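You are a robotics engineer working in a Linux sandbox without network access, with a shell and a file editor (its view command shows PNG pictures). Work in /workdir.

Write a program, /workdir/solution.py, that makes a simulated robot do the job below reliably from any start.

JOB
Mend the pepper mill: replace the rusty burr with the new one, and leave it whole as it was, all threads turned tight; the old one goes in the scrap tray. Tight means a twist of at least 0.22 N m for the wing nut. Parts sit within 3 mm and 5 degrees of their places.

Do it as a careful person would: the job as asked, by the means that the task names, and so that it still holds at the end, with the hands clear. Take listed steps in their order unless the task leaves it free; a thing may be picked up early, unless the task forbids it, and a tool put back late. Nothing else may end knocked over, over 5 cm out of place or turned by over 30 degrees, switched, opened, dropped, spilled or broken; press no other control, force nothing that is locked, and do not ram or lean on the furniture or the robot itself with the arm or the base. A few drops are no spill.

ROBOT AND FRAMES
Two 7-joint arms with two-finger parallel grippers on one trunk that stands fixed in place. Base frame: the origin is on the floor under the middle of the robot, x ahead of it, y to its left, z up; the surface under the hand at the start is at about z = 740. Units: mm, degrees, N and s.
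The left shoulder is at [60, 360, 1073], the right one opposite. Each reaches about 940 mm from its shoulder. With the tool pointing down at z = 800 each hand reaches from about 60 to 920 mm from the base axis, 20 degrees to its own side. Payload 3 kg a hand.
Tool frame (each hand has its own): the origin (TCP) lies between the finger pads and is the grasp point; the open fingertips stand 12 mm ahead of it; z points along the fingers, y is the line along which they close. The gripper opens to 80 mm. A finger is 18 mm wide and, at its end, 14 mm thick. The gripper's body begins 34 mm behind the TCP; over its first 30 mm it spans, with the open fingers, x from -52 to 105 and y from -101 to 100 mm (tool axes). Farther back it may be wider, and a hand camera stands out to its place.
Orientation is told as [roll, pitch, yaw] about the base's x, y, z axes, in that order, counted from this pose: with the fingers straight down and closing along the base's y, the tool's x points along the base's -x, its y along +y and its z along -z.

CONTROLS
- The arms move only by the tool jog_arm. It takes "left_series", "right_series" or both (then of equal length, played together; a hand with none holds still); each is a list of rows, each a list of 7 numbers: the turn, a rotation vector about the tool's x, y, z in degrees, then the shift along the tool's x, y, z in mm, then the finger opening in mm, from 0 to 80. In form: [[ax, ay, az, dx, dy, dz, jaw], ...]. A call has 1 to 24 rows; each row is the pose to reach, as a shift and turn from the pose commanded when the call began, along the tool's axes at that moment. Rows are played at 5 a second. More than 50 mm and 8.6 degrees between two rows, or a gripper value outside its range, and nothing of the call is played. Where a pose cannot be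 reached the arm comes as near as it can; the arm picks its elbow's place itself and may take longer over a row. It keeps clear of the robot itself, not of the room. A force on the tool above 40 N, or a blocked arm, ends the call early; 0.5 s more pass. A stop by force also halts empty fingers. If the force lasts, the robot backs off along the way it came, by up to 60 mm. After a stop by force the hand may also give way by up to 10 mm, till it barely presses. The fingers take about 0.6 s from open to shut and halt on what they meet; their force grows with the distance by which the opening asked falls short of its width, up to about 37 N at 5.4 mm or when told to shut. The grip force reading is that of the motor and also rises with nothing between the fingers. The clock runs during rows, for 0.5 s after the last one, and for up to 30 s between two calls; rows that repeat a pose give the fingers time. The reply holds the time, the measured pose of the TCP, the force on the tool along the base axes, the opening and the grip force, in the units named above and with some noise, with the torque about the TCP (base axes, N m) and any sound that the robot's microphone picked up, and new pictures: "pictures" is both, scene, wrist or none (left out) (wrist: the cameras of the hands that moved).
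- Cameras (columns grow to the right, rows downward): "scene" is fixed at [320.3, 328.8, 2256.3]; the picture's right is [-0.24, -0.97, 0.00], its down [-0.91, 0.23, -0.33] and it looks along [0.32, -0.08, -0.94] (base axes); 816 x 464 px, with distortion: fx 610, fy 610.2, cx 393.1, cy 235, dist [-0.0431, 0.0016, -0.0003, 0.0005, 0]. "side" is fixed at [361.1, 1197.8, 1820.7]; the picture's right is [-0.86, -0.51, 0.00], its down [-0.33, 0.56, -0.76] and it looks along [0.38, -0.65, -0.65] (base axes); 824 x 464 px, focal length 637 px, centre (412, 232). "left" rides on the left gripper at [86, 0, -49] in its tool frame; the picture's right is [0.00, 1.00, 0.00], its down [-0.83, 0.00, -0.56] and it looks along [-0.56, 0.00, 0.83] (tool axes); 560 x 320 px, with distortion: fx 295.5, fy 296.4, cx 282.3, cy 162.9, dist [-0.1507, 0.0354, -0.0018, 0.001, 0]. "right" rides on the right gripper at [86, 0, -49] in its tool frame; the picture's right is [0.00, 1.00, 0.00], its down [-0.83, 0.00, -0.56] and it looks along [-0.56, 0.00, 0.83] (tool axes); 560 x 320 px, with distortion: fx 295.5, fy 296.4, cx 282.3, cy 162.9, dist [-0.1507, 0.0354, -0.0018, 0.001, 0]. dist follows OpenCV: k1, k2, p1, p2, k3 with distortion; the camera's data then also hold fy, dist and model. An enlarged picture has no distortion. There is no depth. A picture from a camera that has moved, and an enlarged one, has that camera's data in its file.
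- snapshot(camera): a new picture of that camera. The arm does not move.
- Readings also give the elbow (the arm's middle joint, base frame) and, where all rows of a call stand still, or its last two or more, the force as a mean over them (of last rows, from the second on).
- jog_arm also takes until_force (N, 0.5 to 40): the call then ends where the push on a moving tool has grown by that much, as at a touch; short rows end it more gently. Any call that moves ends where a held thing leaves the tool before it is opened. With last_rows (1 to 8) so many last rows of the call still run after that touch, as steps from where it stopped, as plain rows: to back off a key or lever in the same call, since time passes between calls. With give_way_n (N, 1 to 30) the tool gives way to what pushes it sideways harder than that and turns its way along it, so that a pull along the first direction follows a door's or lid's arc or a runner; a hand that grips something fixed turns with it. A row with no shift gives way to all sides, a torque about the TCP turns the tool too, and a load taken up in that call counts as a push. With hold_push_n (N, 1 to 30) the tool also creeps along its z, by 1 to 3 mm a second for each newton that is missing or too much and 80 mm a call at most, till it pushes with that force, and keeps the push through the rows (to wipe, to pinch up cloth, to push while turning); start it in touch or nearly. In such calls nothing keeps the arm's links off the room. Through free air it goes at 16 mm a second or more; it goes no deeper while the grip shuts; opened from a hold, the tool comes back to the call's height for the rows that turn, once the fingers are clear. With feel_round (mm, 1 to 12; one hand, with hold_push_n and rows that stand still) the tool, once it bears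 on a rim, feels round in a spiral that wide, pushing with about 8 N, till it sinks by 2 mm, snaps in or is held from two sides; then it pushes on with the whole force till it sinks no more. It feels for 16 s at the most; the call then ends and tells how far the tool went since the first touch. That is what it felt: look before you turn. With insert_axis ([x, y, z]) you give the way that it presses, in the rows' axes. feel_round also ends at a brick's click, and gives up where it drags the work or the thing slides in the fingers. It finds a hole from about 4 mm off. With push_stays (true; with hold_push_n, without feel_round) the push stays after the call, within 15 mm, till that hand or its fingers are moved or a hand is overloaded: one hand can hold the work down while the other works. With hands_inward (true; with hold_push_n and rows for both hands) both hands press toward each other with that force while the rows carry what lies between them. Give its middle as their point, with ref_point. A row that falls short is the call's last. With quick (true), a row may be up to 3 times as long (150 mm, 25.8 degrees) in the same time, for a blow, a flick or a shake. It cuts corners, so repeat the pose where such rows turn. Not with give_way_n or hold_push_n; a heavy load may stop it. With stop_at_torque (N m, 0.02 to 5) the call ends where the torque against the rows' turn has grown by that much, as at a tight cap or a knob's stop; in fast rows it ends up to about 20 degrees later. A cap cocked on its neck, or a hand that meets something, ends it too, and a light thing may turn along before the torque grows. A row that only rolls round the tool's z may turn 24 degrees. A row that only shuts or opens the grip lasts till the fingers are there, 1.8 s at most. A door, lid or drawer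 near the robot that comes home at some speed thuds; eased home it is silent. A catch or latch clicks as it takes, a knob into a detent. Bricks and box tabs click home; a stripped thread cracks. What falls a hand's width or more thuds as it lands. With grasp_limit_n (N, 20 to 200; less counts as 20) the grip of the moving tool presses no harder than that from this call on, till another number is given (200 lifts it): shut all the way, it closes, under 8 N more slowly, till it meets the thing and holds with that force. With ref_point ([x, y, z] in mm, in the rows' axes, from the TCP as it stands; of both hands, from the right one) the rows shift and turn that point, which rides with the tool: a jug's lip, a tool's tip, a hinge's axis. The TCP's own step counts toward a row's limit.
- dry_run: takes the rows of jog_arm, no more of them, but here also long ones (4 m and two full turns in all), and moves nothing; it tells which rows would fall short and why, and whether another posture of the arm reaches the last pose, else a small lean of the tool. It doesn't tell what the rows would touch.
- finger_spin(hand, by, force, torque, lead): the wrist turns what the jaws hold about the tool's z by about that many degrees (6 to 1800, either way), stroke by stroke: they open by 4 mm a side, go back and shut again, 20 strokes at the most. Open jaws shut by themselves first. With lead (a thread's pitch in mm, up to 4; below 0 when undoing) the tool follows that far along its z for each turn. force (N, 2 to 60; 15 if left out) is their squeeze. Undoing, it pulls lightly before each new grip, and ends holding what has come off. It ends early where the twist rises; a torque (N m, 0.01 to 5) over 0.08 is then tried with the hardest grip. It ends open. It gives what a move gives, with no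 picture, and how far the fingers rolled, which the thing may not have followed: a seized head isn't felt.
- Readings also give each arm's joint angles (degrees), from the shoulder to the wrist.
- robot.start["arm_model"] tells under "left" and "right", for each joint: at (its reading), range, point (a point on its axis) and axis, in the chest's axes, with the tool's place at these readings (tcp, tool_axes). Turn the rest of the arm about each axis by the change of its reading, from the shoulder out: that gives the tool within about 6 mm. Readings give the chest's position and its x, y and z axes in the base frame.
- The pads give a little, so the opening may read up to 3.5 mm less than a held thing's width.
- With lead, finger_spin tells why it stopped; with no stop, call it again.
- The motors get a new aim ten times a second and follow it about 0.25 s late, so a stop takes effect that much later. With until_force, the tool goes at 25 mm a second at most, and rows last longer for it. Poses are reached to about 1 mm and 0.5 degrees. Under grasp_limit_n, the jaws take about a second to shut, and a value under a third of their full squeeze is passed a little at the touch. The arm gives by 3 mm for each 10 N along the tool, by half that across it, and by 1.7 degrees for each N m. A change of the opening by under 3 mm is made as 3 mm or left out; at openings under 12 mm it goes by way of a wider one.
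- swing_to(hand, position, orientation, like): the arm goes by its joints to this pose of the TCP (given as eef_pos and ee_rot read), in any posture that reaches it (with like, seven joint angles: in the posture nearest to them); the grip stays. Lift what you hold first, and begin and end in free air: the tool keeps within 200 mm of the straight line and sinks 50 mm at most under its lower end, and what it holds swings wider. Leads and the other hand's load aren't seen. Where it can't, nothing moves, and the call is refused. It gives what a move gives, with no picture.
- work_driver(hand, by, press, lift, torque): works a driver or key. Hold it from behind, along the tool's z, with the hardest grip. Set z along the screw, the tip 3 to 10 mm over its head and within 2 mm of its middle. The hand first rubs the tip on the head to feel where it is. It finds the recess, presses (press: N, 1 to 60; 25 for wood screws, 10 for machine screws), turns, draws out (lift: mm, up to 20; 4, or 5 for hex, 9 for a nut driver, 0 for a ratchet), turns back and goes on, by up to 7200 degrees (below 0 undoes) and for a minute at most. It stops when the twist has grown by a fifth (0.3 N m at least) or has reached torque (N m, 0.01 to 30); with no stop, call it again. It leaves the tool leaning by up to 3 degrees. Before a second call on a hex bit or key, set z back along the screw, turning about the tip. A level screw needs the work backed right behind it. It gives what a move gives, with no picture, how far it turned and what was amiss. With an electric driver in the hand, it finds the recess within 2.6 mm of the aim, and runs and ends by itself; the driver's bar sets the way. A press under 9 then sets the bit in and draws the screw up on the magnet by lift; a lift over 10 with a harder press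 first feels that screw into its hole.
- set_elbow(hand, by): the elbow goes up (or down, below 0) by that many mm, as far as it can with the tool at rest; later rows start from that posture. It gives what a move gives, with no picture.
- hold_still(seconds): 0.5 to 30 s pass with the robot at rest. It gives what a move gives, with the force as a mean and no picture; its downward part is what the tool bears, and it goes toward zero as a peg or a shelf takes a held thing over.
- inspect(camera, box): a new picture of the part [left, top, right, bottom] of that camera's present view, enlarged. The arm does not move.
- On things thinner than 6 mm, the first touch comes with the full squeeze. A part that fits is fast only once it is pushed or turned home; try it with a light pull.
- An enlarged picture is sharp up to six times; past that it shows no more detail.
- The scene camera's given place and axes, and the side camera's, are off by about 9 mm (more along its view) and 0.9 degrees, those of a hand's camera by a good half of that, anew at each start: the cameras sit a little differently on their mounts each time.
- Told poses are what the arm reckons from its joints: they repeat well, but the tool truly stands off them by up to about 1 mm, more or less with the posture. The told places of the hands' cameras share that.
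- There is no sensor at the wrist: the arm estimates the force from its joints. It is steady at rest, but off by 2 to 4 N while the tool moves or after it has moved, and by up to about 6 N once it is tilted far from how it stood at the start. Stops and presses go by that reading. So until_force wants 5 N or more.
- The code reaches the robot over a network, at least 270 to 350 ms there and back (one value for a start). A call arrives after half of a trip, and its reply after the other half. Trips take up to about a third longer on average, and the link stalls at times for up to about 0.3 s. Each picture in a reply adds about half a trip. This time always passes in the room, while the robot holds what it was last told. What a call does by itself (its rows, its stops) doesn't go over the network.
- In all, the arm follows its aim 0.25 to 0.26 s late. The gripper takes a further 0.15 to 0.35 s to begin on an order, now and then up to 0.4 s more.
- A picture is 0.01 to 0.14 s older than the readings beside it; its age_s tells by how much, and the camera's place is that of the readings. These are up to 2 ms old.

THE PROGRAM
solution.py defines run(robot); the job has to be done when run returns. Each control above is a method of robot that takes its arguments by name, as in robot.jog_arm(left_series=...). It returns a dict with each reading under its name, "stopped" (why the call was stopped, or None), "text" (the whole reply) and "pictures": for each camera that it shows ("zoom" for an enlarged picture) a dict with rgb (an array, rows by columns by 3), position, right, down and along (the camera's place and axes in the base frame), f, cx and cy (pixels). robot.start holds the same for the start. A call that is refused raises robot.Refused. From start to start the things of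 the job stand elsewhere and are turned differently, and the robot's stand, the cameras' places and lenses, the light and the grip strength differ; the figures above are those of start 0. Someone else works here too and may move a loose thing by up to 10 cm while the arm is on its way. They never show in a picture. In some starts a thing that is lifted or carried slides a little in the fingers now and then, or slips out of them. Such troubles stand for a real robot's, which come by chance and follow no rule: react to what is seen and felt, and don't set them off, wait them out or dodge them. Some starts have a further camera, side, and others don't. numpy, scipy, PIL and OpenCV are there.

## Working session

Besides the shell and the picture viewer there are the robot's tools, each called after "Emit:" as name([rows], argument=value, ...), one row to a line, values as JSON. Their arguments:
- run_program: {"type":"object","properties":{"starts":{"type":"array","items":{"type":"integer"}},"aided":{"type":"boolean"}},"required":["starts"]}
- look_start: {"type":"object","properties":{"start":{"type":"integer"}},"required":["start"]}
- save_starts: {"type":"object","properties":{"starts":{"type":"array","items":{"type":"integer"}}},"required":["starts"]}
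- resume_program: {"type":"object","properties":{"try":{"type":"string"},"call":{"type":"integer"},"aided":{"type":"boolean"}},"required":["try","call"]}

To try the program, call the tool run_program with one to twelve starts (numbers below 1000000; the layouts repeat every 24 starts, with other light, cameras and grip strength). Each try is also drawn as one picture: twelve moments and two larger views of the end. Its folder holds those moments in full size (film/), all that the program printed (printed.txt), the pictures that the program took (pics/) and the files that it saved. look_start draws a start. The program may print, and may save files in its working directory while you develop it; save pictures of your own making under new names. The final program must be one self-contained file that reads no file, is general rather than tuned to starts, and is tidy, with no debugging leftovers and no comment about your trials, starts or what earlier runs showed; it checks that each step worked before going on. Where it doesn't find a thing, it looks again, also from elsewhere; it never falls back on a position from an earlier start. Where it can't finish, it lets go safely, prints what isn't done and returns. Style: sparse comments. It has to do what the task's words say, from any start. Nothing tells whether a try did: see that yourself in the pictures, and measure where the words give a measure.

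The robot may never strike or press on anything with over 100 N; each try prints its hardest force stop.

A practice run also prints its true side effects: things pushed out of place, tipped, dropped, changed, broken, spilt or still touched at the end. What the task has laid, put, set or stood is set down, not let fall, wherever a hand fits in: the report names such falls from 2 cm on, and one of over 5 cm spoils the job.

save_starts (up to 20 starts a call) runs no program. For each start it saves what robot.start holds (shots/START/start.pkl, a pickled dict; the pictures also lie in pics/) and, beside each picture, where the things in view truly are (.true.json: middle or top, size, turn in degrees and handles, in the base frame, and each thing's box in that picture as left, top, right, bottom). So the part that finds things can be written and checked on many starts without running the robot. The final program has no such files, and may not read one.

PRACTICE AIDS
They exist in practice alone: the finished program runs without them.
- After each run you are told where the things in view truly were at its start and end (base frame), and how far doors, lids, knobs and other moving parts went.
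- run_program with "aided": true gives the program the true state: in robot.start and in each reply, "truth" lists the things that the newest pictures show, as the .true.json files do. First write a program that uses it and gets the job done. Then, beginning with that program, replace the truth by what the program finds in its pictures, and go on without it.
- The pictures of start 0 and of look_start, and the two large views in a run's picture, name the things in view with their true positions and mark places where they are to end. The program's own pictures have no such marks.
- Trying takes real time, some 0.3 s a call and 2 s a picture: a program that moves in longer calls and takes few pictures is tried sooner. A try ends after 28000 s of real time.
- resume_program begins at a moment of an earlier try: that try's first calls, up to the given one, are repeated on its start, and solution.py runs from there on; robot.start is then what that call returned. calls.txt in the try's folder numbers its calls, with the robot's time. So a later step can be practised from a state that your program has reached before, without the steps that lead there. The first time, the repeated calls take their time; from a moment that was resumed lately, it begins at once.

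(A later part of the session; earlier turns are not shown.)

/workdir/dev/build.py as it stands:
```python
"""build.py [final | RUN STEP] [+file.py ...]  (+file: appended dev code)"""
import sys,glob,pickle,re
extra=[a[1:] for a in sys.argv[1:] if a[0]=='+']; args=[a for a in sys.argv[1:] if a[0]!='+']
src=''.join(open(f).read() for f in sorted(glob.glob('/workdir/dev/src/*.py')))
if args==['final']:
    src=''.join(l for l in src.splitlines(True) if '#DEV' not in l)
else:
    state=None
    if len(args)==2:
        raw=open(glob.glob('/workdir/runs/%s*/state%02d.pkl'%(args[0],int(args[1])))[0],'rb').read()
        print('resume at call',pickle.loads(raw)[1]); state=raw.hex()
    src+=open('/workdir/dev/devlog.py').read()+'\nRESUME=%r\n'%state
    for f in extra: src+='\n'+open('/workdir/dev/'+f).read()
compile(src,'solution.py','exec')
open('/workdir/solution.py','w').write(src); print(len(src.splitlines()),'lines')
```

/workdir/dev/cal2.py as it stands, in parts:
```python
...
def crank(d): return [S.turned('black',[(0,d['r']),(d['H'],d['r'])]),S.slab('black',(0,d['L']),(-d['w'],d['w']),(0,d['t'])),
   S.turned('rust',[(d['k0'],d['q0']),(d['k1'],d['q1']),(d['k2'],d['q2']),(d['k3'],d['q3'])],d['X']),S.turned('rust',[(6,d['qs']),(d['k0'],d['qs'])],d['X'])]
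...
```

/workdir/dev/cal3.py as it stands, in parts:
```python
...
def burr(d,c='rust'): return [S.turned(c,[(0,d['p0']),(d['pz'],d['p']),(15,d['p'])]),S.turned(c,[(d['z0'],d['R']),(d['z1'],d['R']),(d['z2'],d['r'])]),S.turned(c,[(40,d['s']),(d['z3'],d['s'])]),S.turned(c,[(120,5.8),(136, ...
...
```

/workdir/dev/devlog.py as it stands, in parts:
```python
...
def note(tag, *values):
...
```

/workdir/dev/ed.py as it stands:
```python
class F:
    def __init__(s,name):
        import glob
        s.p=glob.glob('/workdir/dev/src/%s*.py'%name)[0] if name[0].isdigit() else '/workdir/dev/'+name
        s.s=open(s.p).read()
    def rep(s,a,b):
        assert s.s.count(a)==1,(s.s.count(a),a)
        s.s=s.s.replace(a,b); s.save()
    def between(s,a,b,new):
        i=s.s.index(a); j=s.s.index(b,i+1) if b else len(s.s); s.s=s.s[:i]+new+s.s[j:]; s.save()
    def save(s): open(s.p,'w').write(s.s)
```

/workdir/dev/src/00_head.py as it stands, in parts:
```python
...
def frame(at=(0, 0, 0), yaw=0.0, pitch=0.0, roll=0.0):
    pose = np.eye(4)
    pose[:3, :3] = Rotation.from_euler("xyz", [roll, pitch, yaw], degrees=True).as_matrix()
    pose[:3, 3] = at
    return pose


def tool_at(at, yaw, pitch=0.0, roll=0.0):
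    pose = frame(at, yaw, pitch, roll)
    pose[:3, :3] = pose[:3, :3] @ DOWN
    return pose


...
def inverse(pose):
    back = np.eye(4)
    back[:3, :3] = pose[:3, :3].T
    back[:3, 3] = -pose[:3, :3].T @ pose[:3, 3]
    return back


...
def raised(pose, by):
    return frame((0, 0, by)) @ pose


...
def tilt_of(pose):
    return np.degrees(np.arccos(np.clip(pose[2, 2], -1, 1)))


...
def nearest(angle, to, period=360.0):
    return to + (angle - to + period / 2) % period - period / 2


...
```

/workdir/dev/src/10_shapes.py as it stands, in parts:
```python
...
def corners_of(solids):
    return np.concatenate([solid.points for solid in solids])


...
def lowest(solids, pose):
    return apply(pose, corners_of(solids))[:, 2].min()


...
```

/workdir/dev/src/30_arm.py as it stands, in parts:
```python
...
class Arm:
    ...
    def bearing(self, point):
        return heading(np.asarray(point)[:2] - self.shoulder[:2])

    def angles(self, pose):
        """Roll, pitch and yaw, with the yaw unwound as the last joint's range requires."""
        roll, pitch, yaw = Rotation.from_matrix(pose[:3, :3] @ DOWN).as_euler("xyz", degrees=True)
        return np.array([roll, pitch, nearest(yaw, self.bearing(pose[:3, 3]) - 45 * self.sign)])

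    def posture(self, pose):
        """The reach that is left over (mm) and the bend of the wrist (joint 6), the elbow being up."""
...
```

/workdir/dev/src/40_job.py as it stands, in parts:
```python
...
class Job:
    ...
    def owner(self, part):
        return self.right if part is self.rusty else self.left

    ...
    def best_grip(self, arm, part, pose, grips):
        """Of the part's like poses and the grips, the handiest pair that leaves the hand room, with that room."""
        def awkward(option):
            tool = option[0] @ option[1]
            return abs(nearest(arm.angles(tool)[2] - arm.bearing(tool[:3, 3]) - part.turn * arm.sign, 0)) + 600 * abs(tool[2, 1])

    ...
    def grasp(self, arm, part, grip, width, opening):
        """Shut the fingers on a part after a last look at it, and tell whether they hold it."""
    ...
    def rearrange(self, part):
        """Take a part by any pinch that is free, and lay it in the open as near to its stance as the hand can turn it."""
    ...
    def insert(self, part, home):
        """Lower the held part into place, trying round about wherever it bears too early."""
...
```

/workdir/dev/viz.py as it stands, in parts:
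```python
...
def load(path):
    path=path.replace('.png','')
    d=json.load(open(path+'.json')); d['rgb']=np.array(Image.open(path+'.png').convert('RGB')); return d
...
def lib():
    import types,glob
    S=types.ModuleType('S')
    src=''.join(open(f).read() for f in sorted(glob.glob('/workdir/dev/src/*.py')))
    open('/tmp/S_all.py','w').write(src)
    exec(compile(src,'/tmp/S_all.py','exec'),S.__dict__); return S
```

View /workdir/start0/pics/000_scene.png

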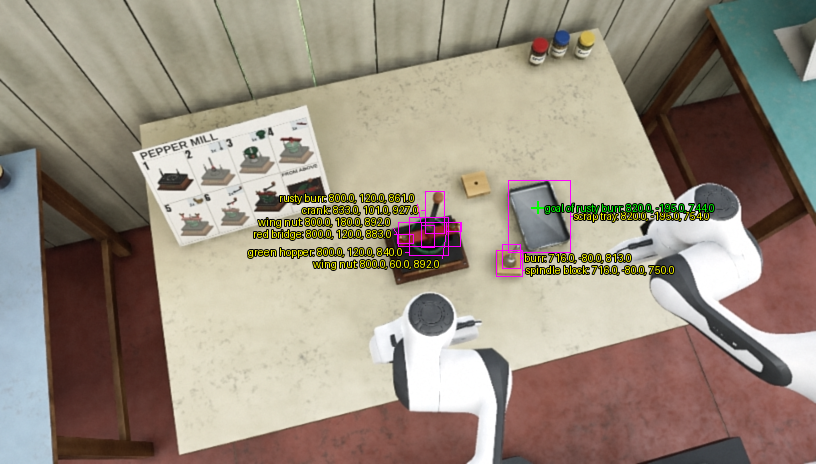

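```bash
cd /workdir && cat dev/viz.py && cat > dev/t_room.py <<'EOF'
import sys,pickle,time; sys.path.insert(0,'/workdir/dev')
from viz import *; S=lib()
import numpy as np
S.note=lambda *a:None
class R:
    start=pickle.load(open('/workdir/shots/0/start.pkl','rb'))
    class Refused(Exception): pass
def mk(bx=716,by=-80):
    job=S.Job(R())
    job.mill=S.frame((800,120,740),-90); job.tray=S.frame((820,-195,740),0); job.block=S.frame((bx,by,740),10)
    places = ((0, 171), (-60, 142), (60, 142), (0, 132), (0, 68), (0, 53), (0, 53))
    for part,(x,z) in zip(job.parts,places):
        part.home=job.mill@S.frame((x,0,z)); part.pose=part.home
    job.crank.home=job.crank.pose=S.frame(job.crank.home[:3,3],-30)
    job.burr.pose=S.raised(job.block,5)
    return job
def show(job,part,pose=None,grips=None):
    arm=job.owner(part); t=time.time()
    p,g,room=job.best_grip(arm,part,part.pose if pose is None else pose,grips or part.grips)
    tool=p@g
    print('%-11s room %6.1f tool'%(part.name,room),tool[:3,3].round(1),arm.angles(tool).round(0),np.round(arm.posture(tool)),'%.2fs'%(time.time()-t))
    return p,g
if __name__=='__main__':
    job=mk()
    park={0:(710,550),1:(610,460),2:(620,370),3:(730,360),4:(640,240)}
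    for i,part in enumerate(job.parts[:5]):
        if part in job.nuts:
            for yaw in range(0,180,30):
                part.pose=S.frame(part.home[:3,3],yaw); show(job,part,grips=[S.raised(part.grips[0],2.7)]); show(job,part)
        p,g=show(job,part)
        arm=job.left
        spot=np.array([*park[i],740.])
        pose=S.tool_at((0,0,0),arm.bearing(spot)+part.turn,arm.angles(g)[1])@S.inverse(g)
        pose=S.frame(spot-pose[:3,3])@pose; part.pose=pose
        print('  parked',S.tilt_of(pose)); show(job,part)
    show(job,job.rusty); job.rusty.pose=S.frame((890,-195,757),0,-97)
    for bx,by in ((716,-80),(636,64),(788,-80),(636,-80),(660,20),(700,-30),(650,64)):
        job.block=S.frame((bx,by,740),10); job.burr.pose=S.raised(job.block,5)
        p,g=show(job,job.burr)
        print('   at mill:',end=' '); show(job,job.burr,job.burr.home,[g])
    for g in job.burr.grips: show(job,job.burr,job.burr.home,[g])
    job.burr.pose=job.burr.home
    for part in (job.hopper,job.bridge,job.crank):
        show(job,part,part.home); part.pose=part.home
EOF
python dev/build.py && python dev/t_room.py
```

```text
import json,numpy as np,cv2
from PIL import Image
def load(path):
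    path=path.replace('.png','')
    d=json.load(open(path+'.json')); d['rgb']=np.array(Image.open(path+'.png').convert('RGB')); return d
def draw(S,view,items,k=2,others=()):
    im=cv2.resize(view.rgb.astype(np.uint8),None,fx=k,fy=k,interpolation=cv2.INTER_CUBIC)
    for solids,pose in items:
        pts,n,c=S.outline(view,solids,pose,others)
        if not len(pts): continue
        px=view.project(S.apply(pose,pts)); off,f=S.edges(view,px,n,c,3.0)
        for p,o,ff in zip(px,off,f):
            q=((p+0.5)*k-0.5)*16
            cv2.circle(im,(int(q[0]),int(q[1])),14,(0,255,255) if ff and abs(o)<1.5 else (255,0,255),-1,cv2.LINE_AA,4)
    return im
def sheet(ims,out,cols=2):
    h=max(i.shape[0] for i in ims); w=max(i.shape[1] for i in ims)
    W=np.zeros((h*((len(ims)+cols-1)//cols),w*cols,3),np.uint8)
    for j,i in enumerate(ims): W[(j//cols)*h:(j//cols)*h+i.shape[0],(j%cols)*w:(j%cols)*w+i.shape[1]]=i
    Image.fromarray(W).save(out)
def lib():
    import types,glob
    S=types.ModuleType('S')
    src=''.join(open(f).read() for f in sorted(glob.glob('/workdir/dev/src/*.py')))
    open('/tmp/S_all.py','w').write(src)
    exec(compile(src,'/tmp/S_all.py','exec'),S.__dict__); return S
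1498 lines
crank       room   11.8 tool [800.  120.  924.5] [   0.    0. -210.] [27. 68.] 0.01s
  parked 8.537736462515939e-07
crank       room   30.0 tool [710.  550.  753.5] [   0.    0. -154.] [119.  37.] 0.01s
wing nut    room    3.0 tool [800. 180. 898.] [0. 0. 0.] [45. 62.] 0.01s
wing nut    room    0.3 tool [800.  180.  895.3] [0. 0. 0.] [45. 62.] 0.02s
wing nut    room    4.1 tool [800. 180. 898.] [ 0.  0. 30.] [45. 62.] 0.01s
wing nut    room    1.4 tool [800.  180.  895.3] [ 0.  0. 30.] [45. 62.] 0.01s
wing nut    room    4.1 tool [800. 180. 898.] [ 0.  0. 60.] [45. 62.] 0.01s
wing nut    room    2.8 tool [800.  180.  895.3] [ 0.  0. 60.] [45. 62.] 0.01s
wing nut    room   10.2 tool [800. 180. 898.] [  0.   0. -90.] [45. 62.] 0.01s
wing nut    room   10.2 tool [800.  180.  895.3] [  0.   0. -90.] [45. 62.] 0.01s
wing nut    room    4.1 tool [800. 180. 898.] [  0.   0. -60.] [45. 62.] 0.01s
wing nut    room    2.8 tool [800.  180.  895.3] [  0.   0. -60.] [45. 62.] 0.01s
wing nut    room    4.1 tool [800. 180. 898.] [  0.   0. -30.] [45. 62.] 0.01s
wing nut    room    1.4 tool [800.  180.  895.3] [  0.   0. -30.] [45. 62.] 0.01s
wing nut    room    1.4 tool [800.  180.  895.3] [  0.   0. -30.] [45. 62.] 0.01s
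  parked 0.0
wing nut    room   30.0 tool [610.  460.  753.3] [ 0.  0. 20.] [235.  22.] 0.01s
wing nut    room    3.0 tool [800.  60. 898.] [0. 0. 0.] [ 8. 72.] 0.01s
wing nut    room    0.3 tool [800.   60.  895.3] [0. 0. 0.] [ 8. 72.] 0.02s
wing nut    room    4.1 tool [800.  60. 898.] [ 0.  0. 30.] [ 8. 72.] 0.01s
wing nut    room    1.4 tool [800.   60.  895.3] [ 0.  0. 30.] [ 8. 72.] 0.01s
wing nut    room    4.1 tool [800.  60. 898.] [ 0.  0. 60.] [ 8. 72.] 0.01s
wing nut    room    2.8 tool [800.   60.  895.3] [ 0.  0. 60.] [ 8. 72.] 0.01s
wing nut    room   10.2 tool [800.  60. 898.] [  0.   0. -90.] [ 8. 72.] 0.01s
wing nut    room   10.2 tool [800.   60.  895.3] [  0.   0. -90.] [ 8. 72.] 0.01s
wing nut    room    4.1 tool [800.  60. 898.] [  0.   0. -60.] [ 8. 72.] 0.01s
wing nut    room    2.8 tool [800.   60.  895.3] [  0.   0. -60.] [ 8. 72.] 0.01s
wing nut    room    4.1 tool [800.  60. 898.] [  0.   0. -30.] [ 8. 72.] 0.01s
wing nut    room    1.4 tool [800.   60.  895.3] [  0.   0. -30.] [ 8. 72.] 0.01s
wing nut    room    1.4 tool [800.   60.  895.3] [  0.   0. -30.] [ 8. 72.] 0.01s
  parked 0.0
wing nut    room   26.7 tool [620.  370.  753.3] [ 0.  0. 11.] [234.  22.] 0.01s
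bridge      room    2.0 tool [800. 120. 897.] [  0.   0. -90.] [28. 66.] 0.01s
  parked 0.0
bridge      room   30.0 tool [730. 360. 765.] [  0.   0. -80.] [128.  37.] 0.01s
hopper      room    5.3 tool [756.  122.  876.5] [ -0. -45. -90.] [102.  38.] 0.02s
  parked 1.2074182697257333e-06
hopper      room   15.6 tool [596.  237.2 808.5] [  0. -45. -84.] [271.  15.] 0.01s
rusty burr  room   13.1 tool [797.4 119.8 857.5] [ -0. -60.   5.] [36. -6.] 0.21s
new burr    room   30.0 tool [716. -80. 849.] [  0. -25. -25.] [91. 20.] 0.02s
   at mill: new burr    room   12.9 tool [800. 120. 897.] [  0. -25. -10.] [107.  22.] 0.02s
new burr    room   30.0 tool [636.  64. 849.] [  0. -25. -15.] [232.   3.] 0.02s
   at mill: new burr    room   12.9 tool [800. 120. 897.] [  0. -25. -10.] [107.  22.] 0.02s
new burr    room   28.2 tool [788. -80. 849.] [  0. -25. -20.] [30. 32.] 0.02s
   at mill: new burr    room   12.9 tool [800. 120. 897.] [  0. -25. -10.] [107.  22.] 0.02s
new burr    room   30.0 tool [636. -80. 849.] [  0. -25. -25.] [155.  12.] 0.02s
   at mill: new burr    room   12.9 tool [800. 120. 897.] [  0. -25. -10.] [107.  22.] 0.02s
new burr    room   30.0 tool [660.  20. 849.] [  0. -25. -20.] [191.   7.] 0.02s
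   at mill: new burr    room   12.9 tool [800. 120. 897.] [  0. -25. -10.] [107.  22.] 0.02s
new burr    room   30.0 tool [700. -30. 849.] [  0. -25. -20.] [131.  15.] 0.02s
   at mill: new burr    room   12.9 tool [800. 120. 897.] [  0. -25. -10.] [107.  22.] 0.02s
new burr    room   30.0 tool [650.  64. 849.] [  0. -25. -15.] [219.   4.] 0.02s
   at mill: new burr    room   12.9 tool [800. 120. 897.] [  0. -25. -10.] [107.  22.] 0.02s
new burr    room   12.9 tool [800. 120. 897.] [  0. -25. -10.] [107.  22.] 0.02s
new burr    room   13.0 tool [800. 120. 890.] [  0. -45.   0.] [138.  -6.] 0.05s
new burr    room   12.2 tool [795.8 120.  869.5] [  0. -50.   0.] [142. -15.] 0.05s
hopper      room    5.3 tool [756.  122.  876.5] [ -0. -45. -90.] [102.  38.] 0.01s
bridge      room    2.0 tool [800. 120. 897.] [  0.   0. -90.] [28. 66.] 0.01s
crank       room   16.5 tool [800.  120.  924.5] [   0.    0. -210.] [27. 68.] 0.01s
```

```bash
cd /workdir && cat > dev/t_rearr.py <<'EOF'
import sys; sys.path.insert(0,'/workdir/dev')
from t_room import *
from scipy.spatial import ConvexHull
from scipy.spatial.transform import Rotation
def stable(part):
    pts=S.corners_of(part.solids); h=ConvexHull(pts); out=[]
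    eq=np.unique(h.equations.round(3),axis=0)
    for e in eq:
        n=e[:3]/np.linalg.norm(e[:3]); d=pts@n; face=pts[d>d.max()-0.15]
        rot=Rotation.align_vectors([[0,0,-1]],[n])[0].as_matrix()
        f=(face@rot.T)[:,:2]; c=(rot@part.centre)[:2]
        try: hh=ConvexHull(f)
        except Exception: continue
        if (hh.equations[:,:2]@c+hh.equations[:,2]).max()<-0.05:
            P=np.eye(4); P[:3,:3]=rot
            t=S.tilt_of(P)
            if part.period<180 and any(abs(t-S.tilt_of(q))<3 for q in out): continue
            if any(np.abs(q[2,:3]-P[2,:3]).max()<0.1 for q in out): continue
            out.append(P)
    return out
class Done(Exception): pass
def trial(job,part,pose):
    part.pose=pose; got={}
    def fp(arm,part,beside,turn,grip,pitch):
        p=S.tool_at((0,0,0),arm.bearing((630,300))+turn*arm.sign,pitch)@S.inverse(grip)
        got.update(arm=arm.side,tool=arm.angles(part.pose@grip).round(0),last=pitch,tilt=round(S.tilt_of(p)),z=(part.pose@grip)[2,3].round(1),at=grip[:3,3].round(0))
        raise Done
    job.free_place=fp
    p,g,room=job.best_grip(job.owner(part),part,pose,part.grips)
    t=time.time()
    if room>=0: return 'usual room %.1f pitch %.0f'%(room,job.owner(part).angles(p@g)[1])
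    try: job.rearrange(part)
    except Done: return str(got)+' %.1fs'%(time.time()-t)
    except S.Trouble as e: return 'NONE %.1fs'%(time.time()-t)
if __name__=='__main__':
    job=mk()
    for part in (job.crank,job.nuts[0],job.bridge,job.hopper,job.rusty,job.burr):
        keep=part.pose
        for P in stable(part):
            print(part.name,'tilt %.0f'%S.tilt_of(P),P[2,:3].round(2))
            for yaw in (0,100,200):
                pose=S.frame((650,300,0),yaw)@P; pose=S.raised(pose,740-S.lowest(part.solids,pose))
                print('    ',yaw,trial(job,part,pose))
        part.pose=keep
EOF
python dev/t_rearr.py
```

```text
crank tilt 90 [1. 0. 0.]
     0 {'arm': 'left', 'tool': array([  0., -36.,   0.]), 'last': np.int64(56), 'tilt': 2, 'z': np.float64(825.5), 'at': array([74., -0., 22.])} 0.5s
     100 {'arm': 'left', 'tool': array([  0., -56., 100.]), 'last': np.int64(36), 'tilt': 2, 'z': np.float64(825.5), 'at': array([74., -0., 18.])} 0.5s
     200 {'arm': 'left', 'tool': array([   0.,  -40., -160.]), 'last': np.int64(52), 'tilt': 2, 'z': np.float64(825.5), 'at': array([74., -0., 18.])} 0.5s
crank tilt 166 [ 0.24  0.04 -0.97]
     0 {'arm': 'left', 'tool': array([  -7.,   48., -156.]), 'last': np.int64(-60), 'tilt': 58, 'z': np.float64(757.8), 'at': array([75.,  0., 17.])} 1.2s
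     100 {'arm': 'left', 'tool': array([-4., 52., 97.]), 'last': np.int64(-60), 'tilt': 82, 'z': np.float64(757.6), 'at': array([-1., -1., -2.])} 4.0s
     200 {'arm': 'left', 'tool': array([-8., 52., 43.]), 'last': np.int64(-60), 'tilt': 54, 'z': np.float64(758.6), 'at': array([79., -0., 17.])} 1.4s
crank tilt 165 [ 0.24 -0.09 -0.97]
     0 {'arm': 'left', 'tool': array([  0.,  52., -20.]), 'last': np.int64(-60), 'tilt': 83, 'z': np.float64(756.6), 'at': array([-2.,  1., -1.])} 1.5s
     100 {'arm': 'left', 'tool': array([  -0.,   56., -100.]), 'last': np.int64(-60), 'tilt': 49, 'z': np.float64(761.3), 'at': array([80., -2., 15.])} 1.2s
     200 {'arm': 'left', 'tool': array([  -6.,  -32., -196.]), 'last': np.int64(60), 'tilt': 74, 'z': np.float64(763.1), 'at': array([34.,  0.,  2.])} 3.4s
crank tilt 90 [0.01 1.   0.  ]
     0 {'arm': 'left', 'tool': array([-1.,  0., 89.]), 'last': np.int64(60), 'tilt': 30, 'z': np.float64(758.5), 'at': array([74.,  6., 22.])} 2.0s
     100 {'arm': 'left', 'tool': array([  -1.,  -28., -170.]), 'last': np.int64(60), 'tilt': 2, 'z': np.float64(755.6), 'at': array([74.,  3., 26.])} 0.3s
     200 {'arm': 'left', 'tool': array([ -1., -28., -70.]), 'last': np.int64(56), 'tilt': 6, 'z': np.float64(755.6), 'at': array([74.,  3., 22.])} 0.3s
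crank tilt 90 [ 0.01 -1.    0.  ]
     0 {'arm': 'left', 'tool': array([-1., 48., 90.]), 'last': np.int64(-36), 'tilt': 6, 'z': np.float64(755.5), 'at': array([74., -3., 22.])} 0.3s
     100 {'arm': 'left', 'tool': array([  1., -32.,  10.]), 'last': np.int64(56), 'tilt': 2, 'z': np.float64(758.5), 'at': array([74., -6., 22.])} 0.4s
     200 {'arm': 'left', 'tool': array([ -1.,  48., -70.]), 'last': np.int64(-36), 'tilt': 6, 'z': np.float64(755.5), 'at': array([74., -3., 22.])} 0.4s
crank tilt 0 [0. 0. 1.]
     0 usual room 30.0 pitch 0
     100 usual room 30.0 pitch 0
     200 usual room 30.0 pitch 0
crank tilt 71 [-0.05  0.95  0.32]
     0 {'arm': 'left', 'tool': array([  7.,  28., -81.]), 'last': np.int64(-36), 'tilt': 7, 'z': np.float64(758.7), 'at': array([74.,  5., 24.])} 1.3s
     100 {'arm': 'left', 'tool': array([-4., 44.,  9.]), 'last': np.int64(-28), 'tilt': 1, 'z': np.float64(757.0), 'at': array([74.,  2., 27.])} 0.4s
     200 {'arm': 'left', 'tool': array([  3., -16., -69.]), 'last': np.int64(56), 'tilt': 1, 'z': np.float64(759.9), 'at': array([74.,  6., 24.])} 0.4s
crank tilt 71 [-0.05 -0.95  0.32]
     0 {'arm': 'left', 'tool': array([ -3., -12., -92.]), 'last': np.int64(56), 'tilt': 3, 'z': np.float64(755.7), 'at': array([74., -2., 23.])} 0.4s
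     100 {'arm': 'left', 'tool': array([ -3., -24.,   9.]), 'last': np.int64(48), 'tilt': 1, 'z': np.float64(756.7), 'at': array([74., -3., 23.])} 0.4s
     200 {'arm': 'left', 'tool': array([  5.,  48., -69.]), 'last': np.int64(-24), 'tilt': 1, 'z': np.float64(756.8), 'at': array([74., -2., 27.])} 0.4s
crank tilt 72 [-0.95  0.    0.3 ]
     0 {'arm': 'left', 'tool': array([   0.,  -24., -180.]), 'last': np.int64(48), 'tilt': 0, 'z': np.float64(759.8), 'at': array([68.,  0., 24.])} 0.7s
     100 usual room 30.0 pitch 72
     200 {'arm': 'left', 'tool': array([  0., -28.,  20.]), 'last': np.int64(44), 'tilt': 0, 'z': np.float64(755.1), 'at': array([73., -0., 22.])} 0.6s
wing nut tilt 123 [ 0.84  0.   -0.54]
     0 {'arm': 'left', 'tool': array([  0., -32.,   0.]), 'last': np.int64(48), 'tilt': 43, 'z': np.float64(761.5), 'at': array([2., 0., 9.])} 0.1s
     100 {'arm': 'left', 'tool': array([  0., -36., 100.]), 'last': np.int64(52), 'tilt': 35, 'z': np.float64(761.5), 'at': array([ 4., -0., 13.])} 0.1s
     200 {'arm': 'left', 'tool': array([   0.,  -36., -160.]), 'last': np.int64(52), 'tilt': 35, 'z': np.float64(761.5), 'at': array([ 4., -0., 13.])} 0.1s
wing nut tilt 52 [0.68 0.4  0.61]
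     0 NONE 0.3s
     100 NONE 0.4s
     200 NONE 0.4s
wing nut tilt 52 [ 0.68 -0.4   0.61]
     0 NONE 0.4s
     100 NONE 0.3s
     200 NONE 0.4s
wing nut tilt 96 [ 0.3   0.95 -0.11]
     0 NONE 0.0s
     100 NONE 0.0s
     200 NONE 0.0s
wing nut tilt 96 [ 0.3  -0.95 -0.11]
     0 NONE 0.0s
     100 NONE 0.0s
     200 NONE 0.0s
wing nut tilt 96 [ 0.17  0.98 -0.11]
     0 NONE 0.0s
     100 NONE 0.0s
     200 NONE 0.0s
wing nut tilt 96 [ 0.17 -0.98 -0.11]
     0 NONE 0.0s
     100 NONE 0.0s
     200 NONE 0.0s
wing nut tilt 96 [ 0.    0.99 -0.11]
     0 {'arm': 'left', 'tool': array([  0., -32.,  90.]), 'last': np.int64(52), 'tilt': 12, 'z': np.float64(755.2), 'at': array([-0.,  8., 14.])} 0.1s
     100 {'arm': 'left', 'tool': array([   0.,  -32., -170.]), 'last': np.int64(52), 'tilt': 12, 'z': np.float64(755.2), 'at': array([-0.,  8., 14.])} 0.1s
     200 {'arm': 'left', 'tool': array([  0., -32., -70.]), 'last': np.int64(52), 'tilt': 12, 'z': np.float64(755.2), 'at': array([ 0.,  8., 14.])} 0.1s
wing nut tilt 123 [ 0.    0.84 -0.54]
     0 {'arm': 'left', 'tool': array([  0., -32.,  90.]), 'last': np.int64(52), 'tilt': 39, 'z': np.float64(755.2), 'at': array([-0.,  9.,  9.])} 0.1s
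     100 {'arm': 'left', 'tool': array([   0.,  -32., -170.]), 'last': np.int64(52), 'tilt': 39, 'z': np.float64(755.2), 'at': array([-0.,  9.,  9.])} 0.1s
     200 {'arm': 'left', 'tool': array([  0., -32., -70.]), 'last': np.int64(52), 'tilt': 39, 'z': np.float64(755.2), 'at': array([0., 9., 9.])} 0.1s
wing nut tilt 0 [0. 0. 1.]
     0 usual room 30.0 pitch 0
     100 usual room 30.0 pitch 0
     200 usual room 30.0 pitch 0
wing nut tilt 180 [-0.  0. -1.]
     0 {'arm': 'left', 'tool': array([   0.,  -36., -180.]), 'last': np.int64(56), 'tilt': 88, 'z': np.float64(761.0), 'at': array([-4.,  0., -0.])} 0.1s
     100 {'arm': 'left', 'tool': array([ -0., -36., -80.]), 'last': np.int64(56), 'tilt': 88, 'z': np.float64(761.0), 'at': array([-4.,  0., -0.])} 0.1s
     200 {'arm': 'left', 'tool': array([   0.,  -36., -160.]), 'last': np.int64(56), 'tilt': 88, 'z': np.float64(761.0), 'at': array([ 4., -0., -0.])} 0.1s
wing nut tilt 123 [-0.   -0.84 -0.54]
     0 {'arm': 'left', 'tool': array([  0., -32., -90.]), 'last': np.int64(52), 'tilt': 39, 'z': np.float64(755.2), 'at': array([-0., -9.,  9.])} 0.1s
     100 {'arm': 'left', 'tool': array([  0., -32.,  10.]), 'last': np.int64(52), 'tilt': 39, 'z': np.float64(755.2), 'at': array([-0., -9.,  9.])} 0.1s
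     200 {'arm': 'left', 'tool': array([ -0.,  40., -70.]), 'last': np.int64(-32), 'tilt': 51, 'z': np.float64(755.3), 'at': array([-0., -9.,  9.])} 0.1s
wing nut tilt 96 [-0.   -0.99 -0.11]
     0 {'arm': 'left', 'tool': array([ -0., -32., -90.]), 'last': np.int64(52), 'tilt': 12, 'z': np.float64(755.2), 'at': array([-0., -8., 14.])} 0.1s
     100 {'arm': 'left', 'tool': array([  0., -32.,  10.]), 'last': np.int64(52), 'tilt': 12, 'z': np.float64(755.2), 'at': array([-0., -8., 14.])} 0.1s
     200 {'arm': 'left', 'tool': array([  0.,  40., -70.]), 'last': np.int64(-36), 'tilt': 20, 'z': np.float64(755.3), 'at': array([ 0., -8., 18.])} 0.2s
wing nut tilt 96 [-0.17  0.98 -0.11]
     0 NONE 0.0s
     100 NONE 0.0s
     200 NONE 0.0s
wing nut tilt 96 [-0.17 -0.98 -0.11]
     0 NONE 0.0s
     100 NONE 0.0s
     200 NONE 0.0s
wing nut tilt 96 [-0.3   0.95 -0.11]
     0 NONE 0.0s
     100 NONE 0.0s
     200 NONE 0.0s
wing nut tilt 96 [-0.3  -0.95 -0.11]
     0 NONE 0.0s
     100 NONE 0.0s
     200 NONE 0.0s
wing nut tilt 52 [-0.68  0.4   0.61]
     0 NONE 0.4s
     100 NONE 0.3s
     200 NONE 0.3s
wing nut tilt 52 [-0.68 -0.4   0.61]
     0 NONE 0.3s
     100 NONE 0.3s
     200 NONE 0.3s
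wing nut tilt 123 [-0.84  0.   -0.54]
     0 {'arm': 'left', 'tool': array([   0.,  -36., -180.]), 'last': np.int64(52), 'tilt': 35, 'z': np.float64(761.5), 'at': array([-4.,  0., 13.])} 0.1s
     100 {'arm': 'left', 'tool': array([ -0.,  56., 100.]), 'last': np.int64(-28), 'tilt': 39, 'z': np.float64(767.5), 'at': array([-7., -0.,  6.])} 0.1s
     200 {'arm': 'left', 'tool': array([  0., -36.,  20.]), 'last': np.int64(52), 'tilt': 35, 'z': np.float64(761.5), 'at': array([-4.,  0., 13.])} 0.1s
bridge tilt 90 [1. 0. 0.]
     0 {'arm': 'left', 'tool': array([  0., -40.,   0.]), 'last': np.int64(44), 'tilt': 6, 'z': np.float64(839.0), 'at': array([25.,  0.,  5.])} 0.6s
     100 {'arm': 'left', 'tool': array([  0., -60., 100.]), 'last': np.int64(28), 'tilt': 2, 'z': np.float64(814.0), 'at': array([ 0., -0., 14.])} 0.6s
     200 {'arm': 'left', 'tool': array([   0.,  -48., -160.]), 'last': np.int64(40), 'tilt': 2, 'z': np.float64(814.0), 'at': array([ 0., -0., 14.])} 0.5s
bridge tilt 90 [0. 1. 0.]
     0 {'arm': 'left', 'tool': array([ -0., -24.,  90.]), 'last': np.int64(60), 'tilt': 6, 'z': np.float64(755.0), 'at': array([ 0.,  3., 26.])} 0.3s
     100 {'arm': 'left', 'tool': array([  -0.,  -32., -170.]), 'last': np.int64(56), 'tilt': 2, 'z': np.float64(755.3), 'at': array([ 0.,  3., 26.])} 0.3s
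     200 {'arm': 'left', 'tool': array([ -0., -24., -70.]), 'last': np.int64(60), 'tilt': 6, 'z': np.float64(755.0), 'at': array([ 0.,  3., 26.])} 0.3s
bridge tilt 90 [ 0. -1.  0.]
     0 {'arm': 'left', 'tool': array([  0., -28., -90.]), 'last': np.int64(60), 'tilt': 2, 'z': np.float64(755.2), 'at': array([ 0., -3., 26.])} 0.3s
     100 {'arm': 'left', 'tool': array([  0., -28.,  10.]), 'last': np.int64(60), 'tilt': 2, 'z': np.float64(755.2), 'at': array([ 0., -3., 26.])} 0.3s
     200 {'arm': 'left', 'tool': array([ -0.,  40., -70.]), 'last': np.int64(-40), 'tilt': 10, 'z': np.float64(757.9), 'at': array([ 0., -6., 26.])} 0.4s
bridge tilt 0 [0. 0. 1.]
     0 usual room 30.0 pitch 0
     100 usual room 30.0 pitch 0
     200 usual room 30.0 pitch 0
bridge tilt 180 [-0.  0. -1.]
     0 {'arm': 'left', 'tool': array([ 0., 36.,  0.]), 'last': np.int64(-60), 'tilt': 84, 'z': np.float64(757.0), 'at': array([-21.,   0.,   5.])} 1.7s
     100 {'arm': 'left', 'tool': array([  0.,  60., 100.]), 'last': np.int64(-60), 'tilt': 60, 'z': np.float64(765.8), 'at': array([-29.,  -0.,  -4.])} 0.7s
     200 {'arm': 'left', 'tool': array([ 0., 48., 20.]), 'last': np.int64(-60), 'tilt': 72, 'z': np.float64(757.0), 'at': array([29.,  0.,  5.])} 1.0s
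bridge tilt 90 [-1.  0.  0.]
     0 {'arm': 'left', 'tool': array([   0.,  -48., -180.]), 'last': np.int64(40), 'tilt': 2, 'z': np.float64(814.0), 'at': array([-0.,  0., 14.])} 0.5s
     100 usual room 30.0 pitch 90
     200 {'arm': 'left', 'tool': array([  0., -44.,  20.]), 'last': np.int64(44), 'tilt': 2, 'z': np.float64(814.0), 'at': array([ 0.,  0., 22.])} 0.5s
hopper tilt 70 [0.94 0.   0.34]
     0 usual room 30.0 pitch 25
     100 usual room 16.5 pitch 25
     200 usual room 2.0 pitch 25
hopper tilt 0 [0. 0. 1.]
     0 usual room 30.0 pitch -45
     100 usual room 30.0 pitch -45
     200 usual room 30.0 pitch -45
hopper tilt 180 [-0.  0. -1.]
     0 {'arm': 'left', 'tool': array([  0., -52., -70.]), 'last': np.int64(60), 'tilt': 68, 'z': np.float64(791.8), 'at': array([-1., -4., 12.])} 0.8s
     100 {'arm': 'left', 'tool': array([ -0., -52., -70.]), 'last': np.int64(60), 'tilt': 68, 'z': np.float64(791.8), 'at': array([ 0., -0., 12.])} 0.8s
     200 {'arm': 'left', 'tool': array([ -0., -52., -50.]), 'last': np.int64(60), 'tilt': 68, 'z': np.float64(791.8), 'at': array([-1., -4., 12.])} 0.8s
rusty burr tilt 97 [ 0.99  0.   -0.11]
     0 usual room 30.0 pitch 37
     100 {'arm': 'left', 'tool': array([  0.,   0., -80.]), 'last': np.int64(0), 'tilt': 97, 'z': np.float64(760.5), 'at': array([ 6., -0., 54.])} 2.1s
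     200 {'arm': 'left', 'tool': array([-0., -4., 20.]), 'last': np.int64(-4), 'tilt': 97, 'z': np.float64(754.5), 'at': array([ 0., -0., 55.])} 1.7s
rusty burr tilt 0 [0. 0. 1.]
     0 {'arm': 'right', 'tool': array([  0., -56.,  50.]), 'last': np.int64(40), 'tilt': 96, 'z': np.float64(799.1), 'at': array([-3., -3., 59.])} 2.5s
     100 {'arm': 'right', 'tool': array([  0., -56.,  30.]), 'last': np.int64(40), 'tilt': 96, 'z': np.float64(801.0), 'at': array([-1.,  4., 61.])} 2.8s
     200 {'arm': 'right', 'tool': array([  0., -56.,  70.]), 'last': np.int64(40), 'tilt': 96, 'z': np.float64(799.1), 'at': array([ 3.,  3., 59.])} 2.8s
rusty burr tilt 180 [-0.  0. -1.]
     0 {'arm': 'right', 'tool': array([ -0., -60.,  90.]), 'last': np.int64(24), 'tilt': 96, 'z': np.float64(806.0), 'at': array([ 0., -4., 70.])} 3.4s
     100 {'arm': 'right', 'tool': array([  0., -60.,  70.]), 'last': np.int64(24), 'tilt': 96, 'z': np.float64(806.0), 'at': array([ 3.,  2., 70.])} 3.4s
     200 {'arm': 'right', 'tool': array([  0., -60.,  30.]), 'last': np.int64(24), 'tilt': 96, 'z': np.float64(806.0), 'at': array([-4.,  1., 70.])} 3.3s
new burr tilt 97 [ 0.99  0.   -0.11]
     0 {'arm': 'left', 'tool': array([ 0., -4.,  0.]), 'last': np.int64(-4), 'tilt': 97, 'z': np.float64(760.5), 'at': array([ 6.,  0., 54.])} 0.6s
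     100 {'arm': 'left', 'tool': array([  0.,   0., 100.]), 'last': np.int64(0), 'tilt': 97, 'z': np.float64(754.5), 'at': array([-0., -0., 55.])} 0.6s
     200 {'arm': 'left', 'tool': array([   0.,    0., -160.]), 'last': np.int64(0), 'tilt': 97, 'z': np.float64(754.5), 'at': array([-0., -0., 55.])} 0.6s
new burr tilt 0 [0. 0. 1.]
     0 usual room 30.0 pitch -25
     100 usual room 30.0 pitch -25
     200 usual room 30.0 pitch -25
new burr tilt 180 [-0.  0. -1.]
     0 {'arm': 'left', 'tool': array([   0.,  -60., -130.]), 'last': np.int64(24), 'tilt': 96, 'z': np.float64(806.0), 'at': array([-3.,  3., 70.])} 4.3s
     100 {'arm': 'left', 'tool': array([ -0., -60., -90.]), 'last': np.int64(24), 'tilt': 96, 'z': np.float64(806.0), 'at': array([-4., -1., 70.])} 4.2s
     200 {'arm': 'left', 'tool': array([  0., -60.,  70.]), 'last': np.int64(24), 'tilt': 96, 'z': np.float64(806.0), 'at': array([-3.,  3., 70.])} 4.2s/tmp/S_all.py:985: UserWarning: Gimbal lock detected. Setting third angle to zero since it is not possible to uniquely determine all angles.
  for like, _ in sorted([(pose @ frame(yaw=turn), grip) for turn in range(0, 360, part.period)], key=awkward):
/tmp/S_all.py:972: UserWarning: Gimbal lock detected. Setting third angle to zero since it is not possible to uniquely determine all angles.
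  if not (arm.reaches(tool) and arm.reaches(raised(tool, 25))) or tool[2, 3] - sag(tool, opening) < self.table - 1:
/workdir/dev/t_rearr.py:43: UserWarning: Gimbal lock detected. Setting third angle to zero since it is not possible to uniquely determine all angles.
  print('    ',yaw,trial(job,part,pose))
```

```bash
cd /workdir && cat > /tmp/e.py <<'EOF'
import sys; sys.path.insert(0,'/workdir/dev')
from ed import F
f=F('40')
f.between('''        def awkward(option):''','''    def grasp(''','''        def awkward(tool):
            return abs(nearest(arm.angles(tool)[2] - arm.bearing(tool[:3, 3]) - part.turn * arm.sign, 0)) + 600 * abs(tool[2, 1])

        enough, best = 12 if part.stance else 1, (pose, grips[0], -np.inf)
        for grip in grips:
            tools = [pose @ frame(yaw=turn) @ grip for turn in range(0, 360, part.period)]
            for tool in sorted([tool for tool in tools if abs(tool[2, 1]) < 0.4 and tool[2, 2] < -0.45], key=awkward):
                room = self.room(arm, part, tool, part.opening)
                if room > best[2] + 0.5 or room >= enough:
                    best = tool @ inverse(grip), grip, room
                if room >= enough:
                    return best
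        return best

''')
f.between('''        for attempt in range(10):
            pose, grip, room''','''            if self.grasp(arm, part, grip, part.width''','''        for attempt in range(10):
            threaded = part in self.nuts and part.mounted
            pose, grip, room = self.best_grip(arm, part, part.pose, [raised(grip, 2.7 * threaded) for grip in part.grips])
            note("grip " + part.name, pose, room)  #DEV
            if not threaded and (room < -1 or attempt in (4, 7)):
                self.rearrange(part)
                continue
            part.pose = pose
''')
EOF
python /tmp/e.py && python dev/build.py && python dev/t_room.py | grep -v "wing nut" | head -12
```

```text
1496 lines
crank       room   11.8 tool [800.  120.  924.5] [   0.    0. -210.] [27. 68.] 0.01s
  parked 8.537736462515939e-07
crank       room   30.0 tool [710.  550.  753.5] [   0.    0. -154.] [119.  37.] 0.01s
  parked 0.0
  parked 0.0
bridge      room    2.0 tool [800. 120. 897.] [  0.   0. -90.] [28. 66.] 0.01s
  parked 0.0
bridge      room   30.0 tool [730. 360. 765.] [  0.   0. -80.] [128.  37.] 0.01s
hopper      room    5.3 tool [756.  122.  876.5] [ -0. -45. -90.] [102.  38.] 0.02s
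  parked 1.2074182697257333e-06
hopper      room   15.6 tool [596.  237.2 808.5] [  0. -45. -84.] [271.  15.] 0.01s
rusty burr  room   13.1 tool [797.4 119.8 857.5] [ -0. -60.   5.] [36. -6.] 0.19s
```

Emit:
run_program(starts=[0,2], aided=true)

```text
start 0: the program ran to its end; ended at 1269 s after 573 calls; force stops 0; side effects: none; picture: runs/032_start0/film.png
truly, at the start (base frame, mm): burr middle [716.0, -80.0, 813.0], turned -107.0 degrees; green hopper middle [800.0, 120.0, 840.0], turned -90.0 degrees; red bridge middle [800.0, 120.0, 883.0], turned -90.0 degrees; crank middle [833.0, 101.0, 927.0], turned -30.0 degrees; wing nut middle [800.0, 180.0, 892.0], turned -90.0 degrees; wing nut middle [800.0, 60.0, 892.0], turned -90.0 degrees; rusty burr middle [800.0, 120.0, 861.0], turned -90.0 degrees; scrap tray top [820.0, -195.0, 744.0], turned -90.0 degrees; spindle block middle [716.0, -80.0, 750.0], turned -107.0 degrees; scrap tray middle [820.0, -195.0, 754.0], turned -90.0 degrees
truly, at the end (base frame, mm): burr middle [800.0, 120.0, 861.0], turned -95.0 degrees; green hopper middle [800.0, 119.0, 840.0], turned -96.0 degrees; red bridge middle [801.0, 119.0, 883.0], turned -90.0 degrees; crank middle [832.0, 97.0, 927.0], turned -35.0 degrees; wing nut middle [800.0, 180.0, 893.0], turned 121.0 degrees; wing nut middle [800.0, 60.0, 892.0], turned -165.0 degrees; rusty burr middle [821.0, -185.0, 756.0], turned 91.0 degrees; scrap tray top [820.0, -195.0, 744.0], turned -90.0 degrees
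The mill is mended.

start 2: the program ran to its end; ended at 1066 s after 484 calls; force stops 0; side effects: none; picture: runs/032_start2/film.png
truly, at the start (base frame, mm): burr middle [637.0, -27.0, 813.0], turned -95.0 degrees; green hopper middle [800.0, 120.0, 840.0], turned -90.0 degrees; red bridge middle [800.0, 120.0, 883.0], turned -90.0 degrees; crank middle [833.0, 101.0, 927.0], turned -30.0 degrees; wing nut middle [800.0, 180.0, 892.0], turned -90.0 degrees; wing nut middle [800.0, 60.0, 892.0], turned -90.0 degrees; rusty burr middle [800.0, 120.0, 861.0], turned -90.0 degrees; scrap tray top [820.0, -195.0, 744.0], turned -90.0 degrees; spindle block middle [637.0, -27.0, 750.0], turned -95.0 degrees
truly, at the end (base frame, mm): burr middle [800.0, 119.0, 861.0], turned -83.0 degrees; green hopper middle [800.0, 120.0, 840.0], turned -91.0 degrees; red bridge middle [801.0, 120.0, 883.0], turned -90.0 degrees; crank middle [834.0, 100.0, 929.0], turned -30.0 degrees; wing nut middle [800.0, 180.0, 893.0], turned 63.0 degrees; wing nut middle [800.0, 60.0, 892.0], turned -126.0 degrees; rusty burr middle [819.0, -201.0, 757.0], turned 91.0 degrees; scrap tray top [820.0, -196.0, 744.0], turned -90.0 degrees
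The mill is mended.
```

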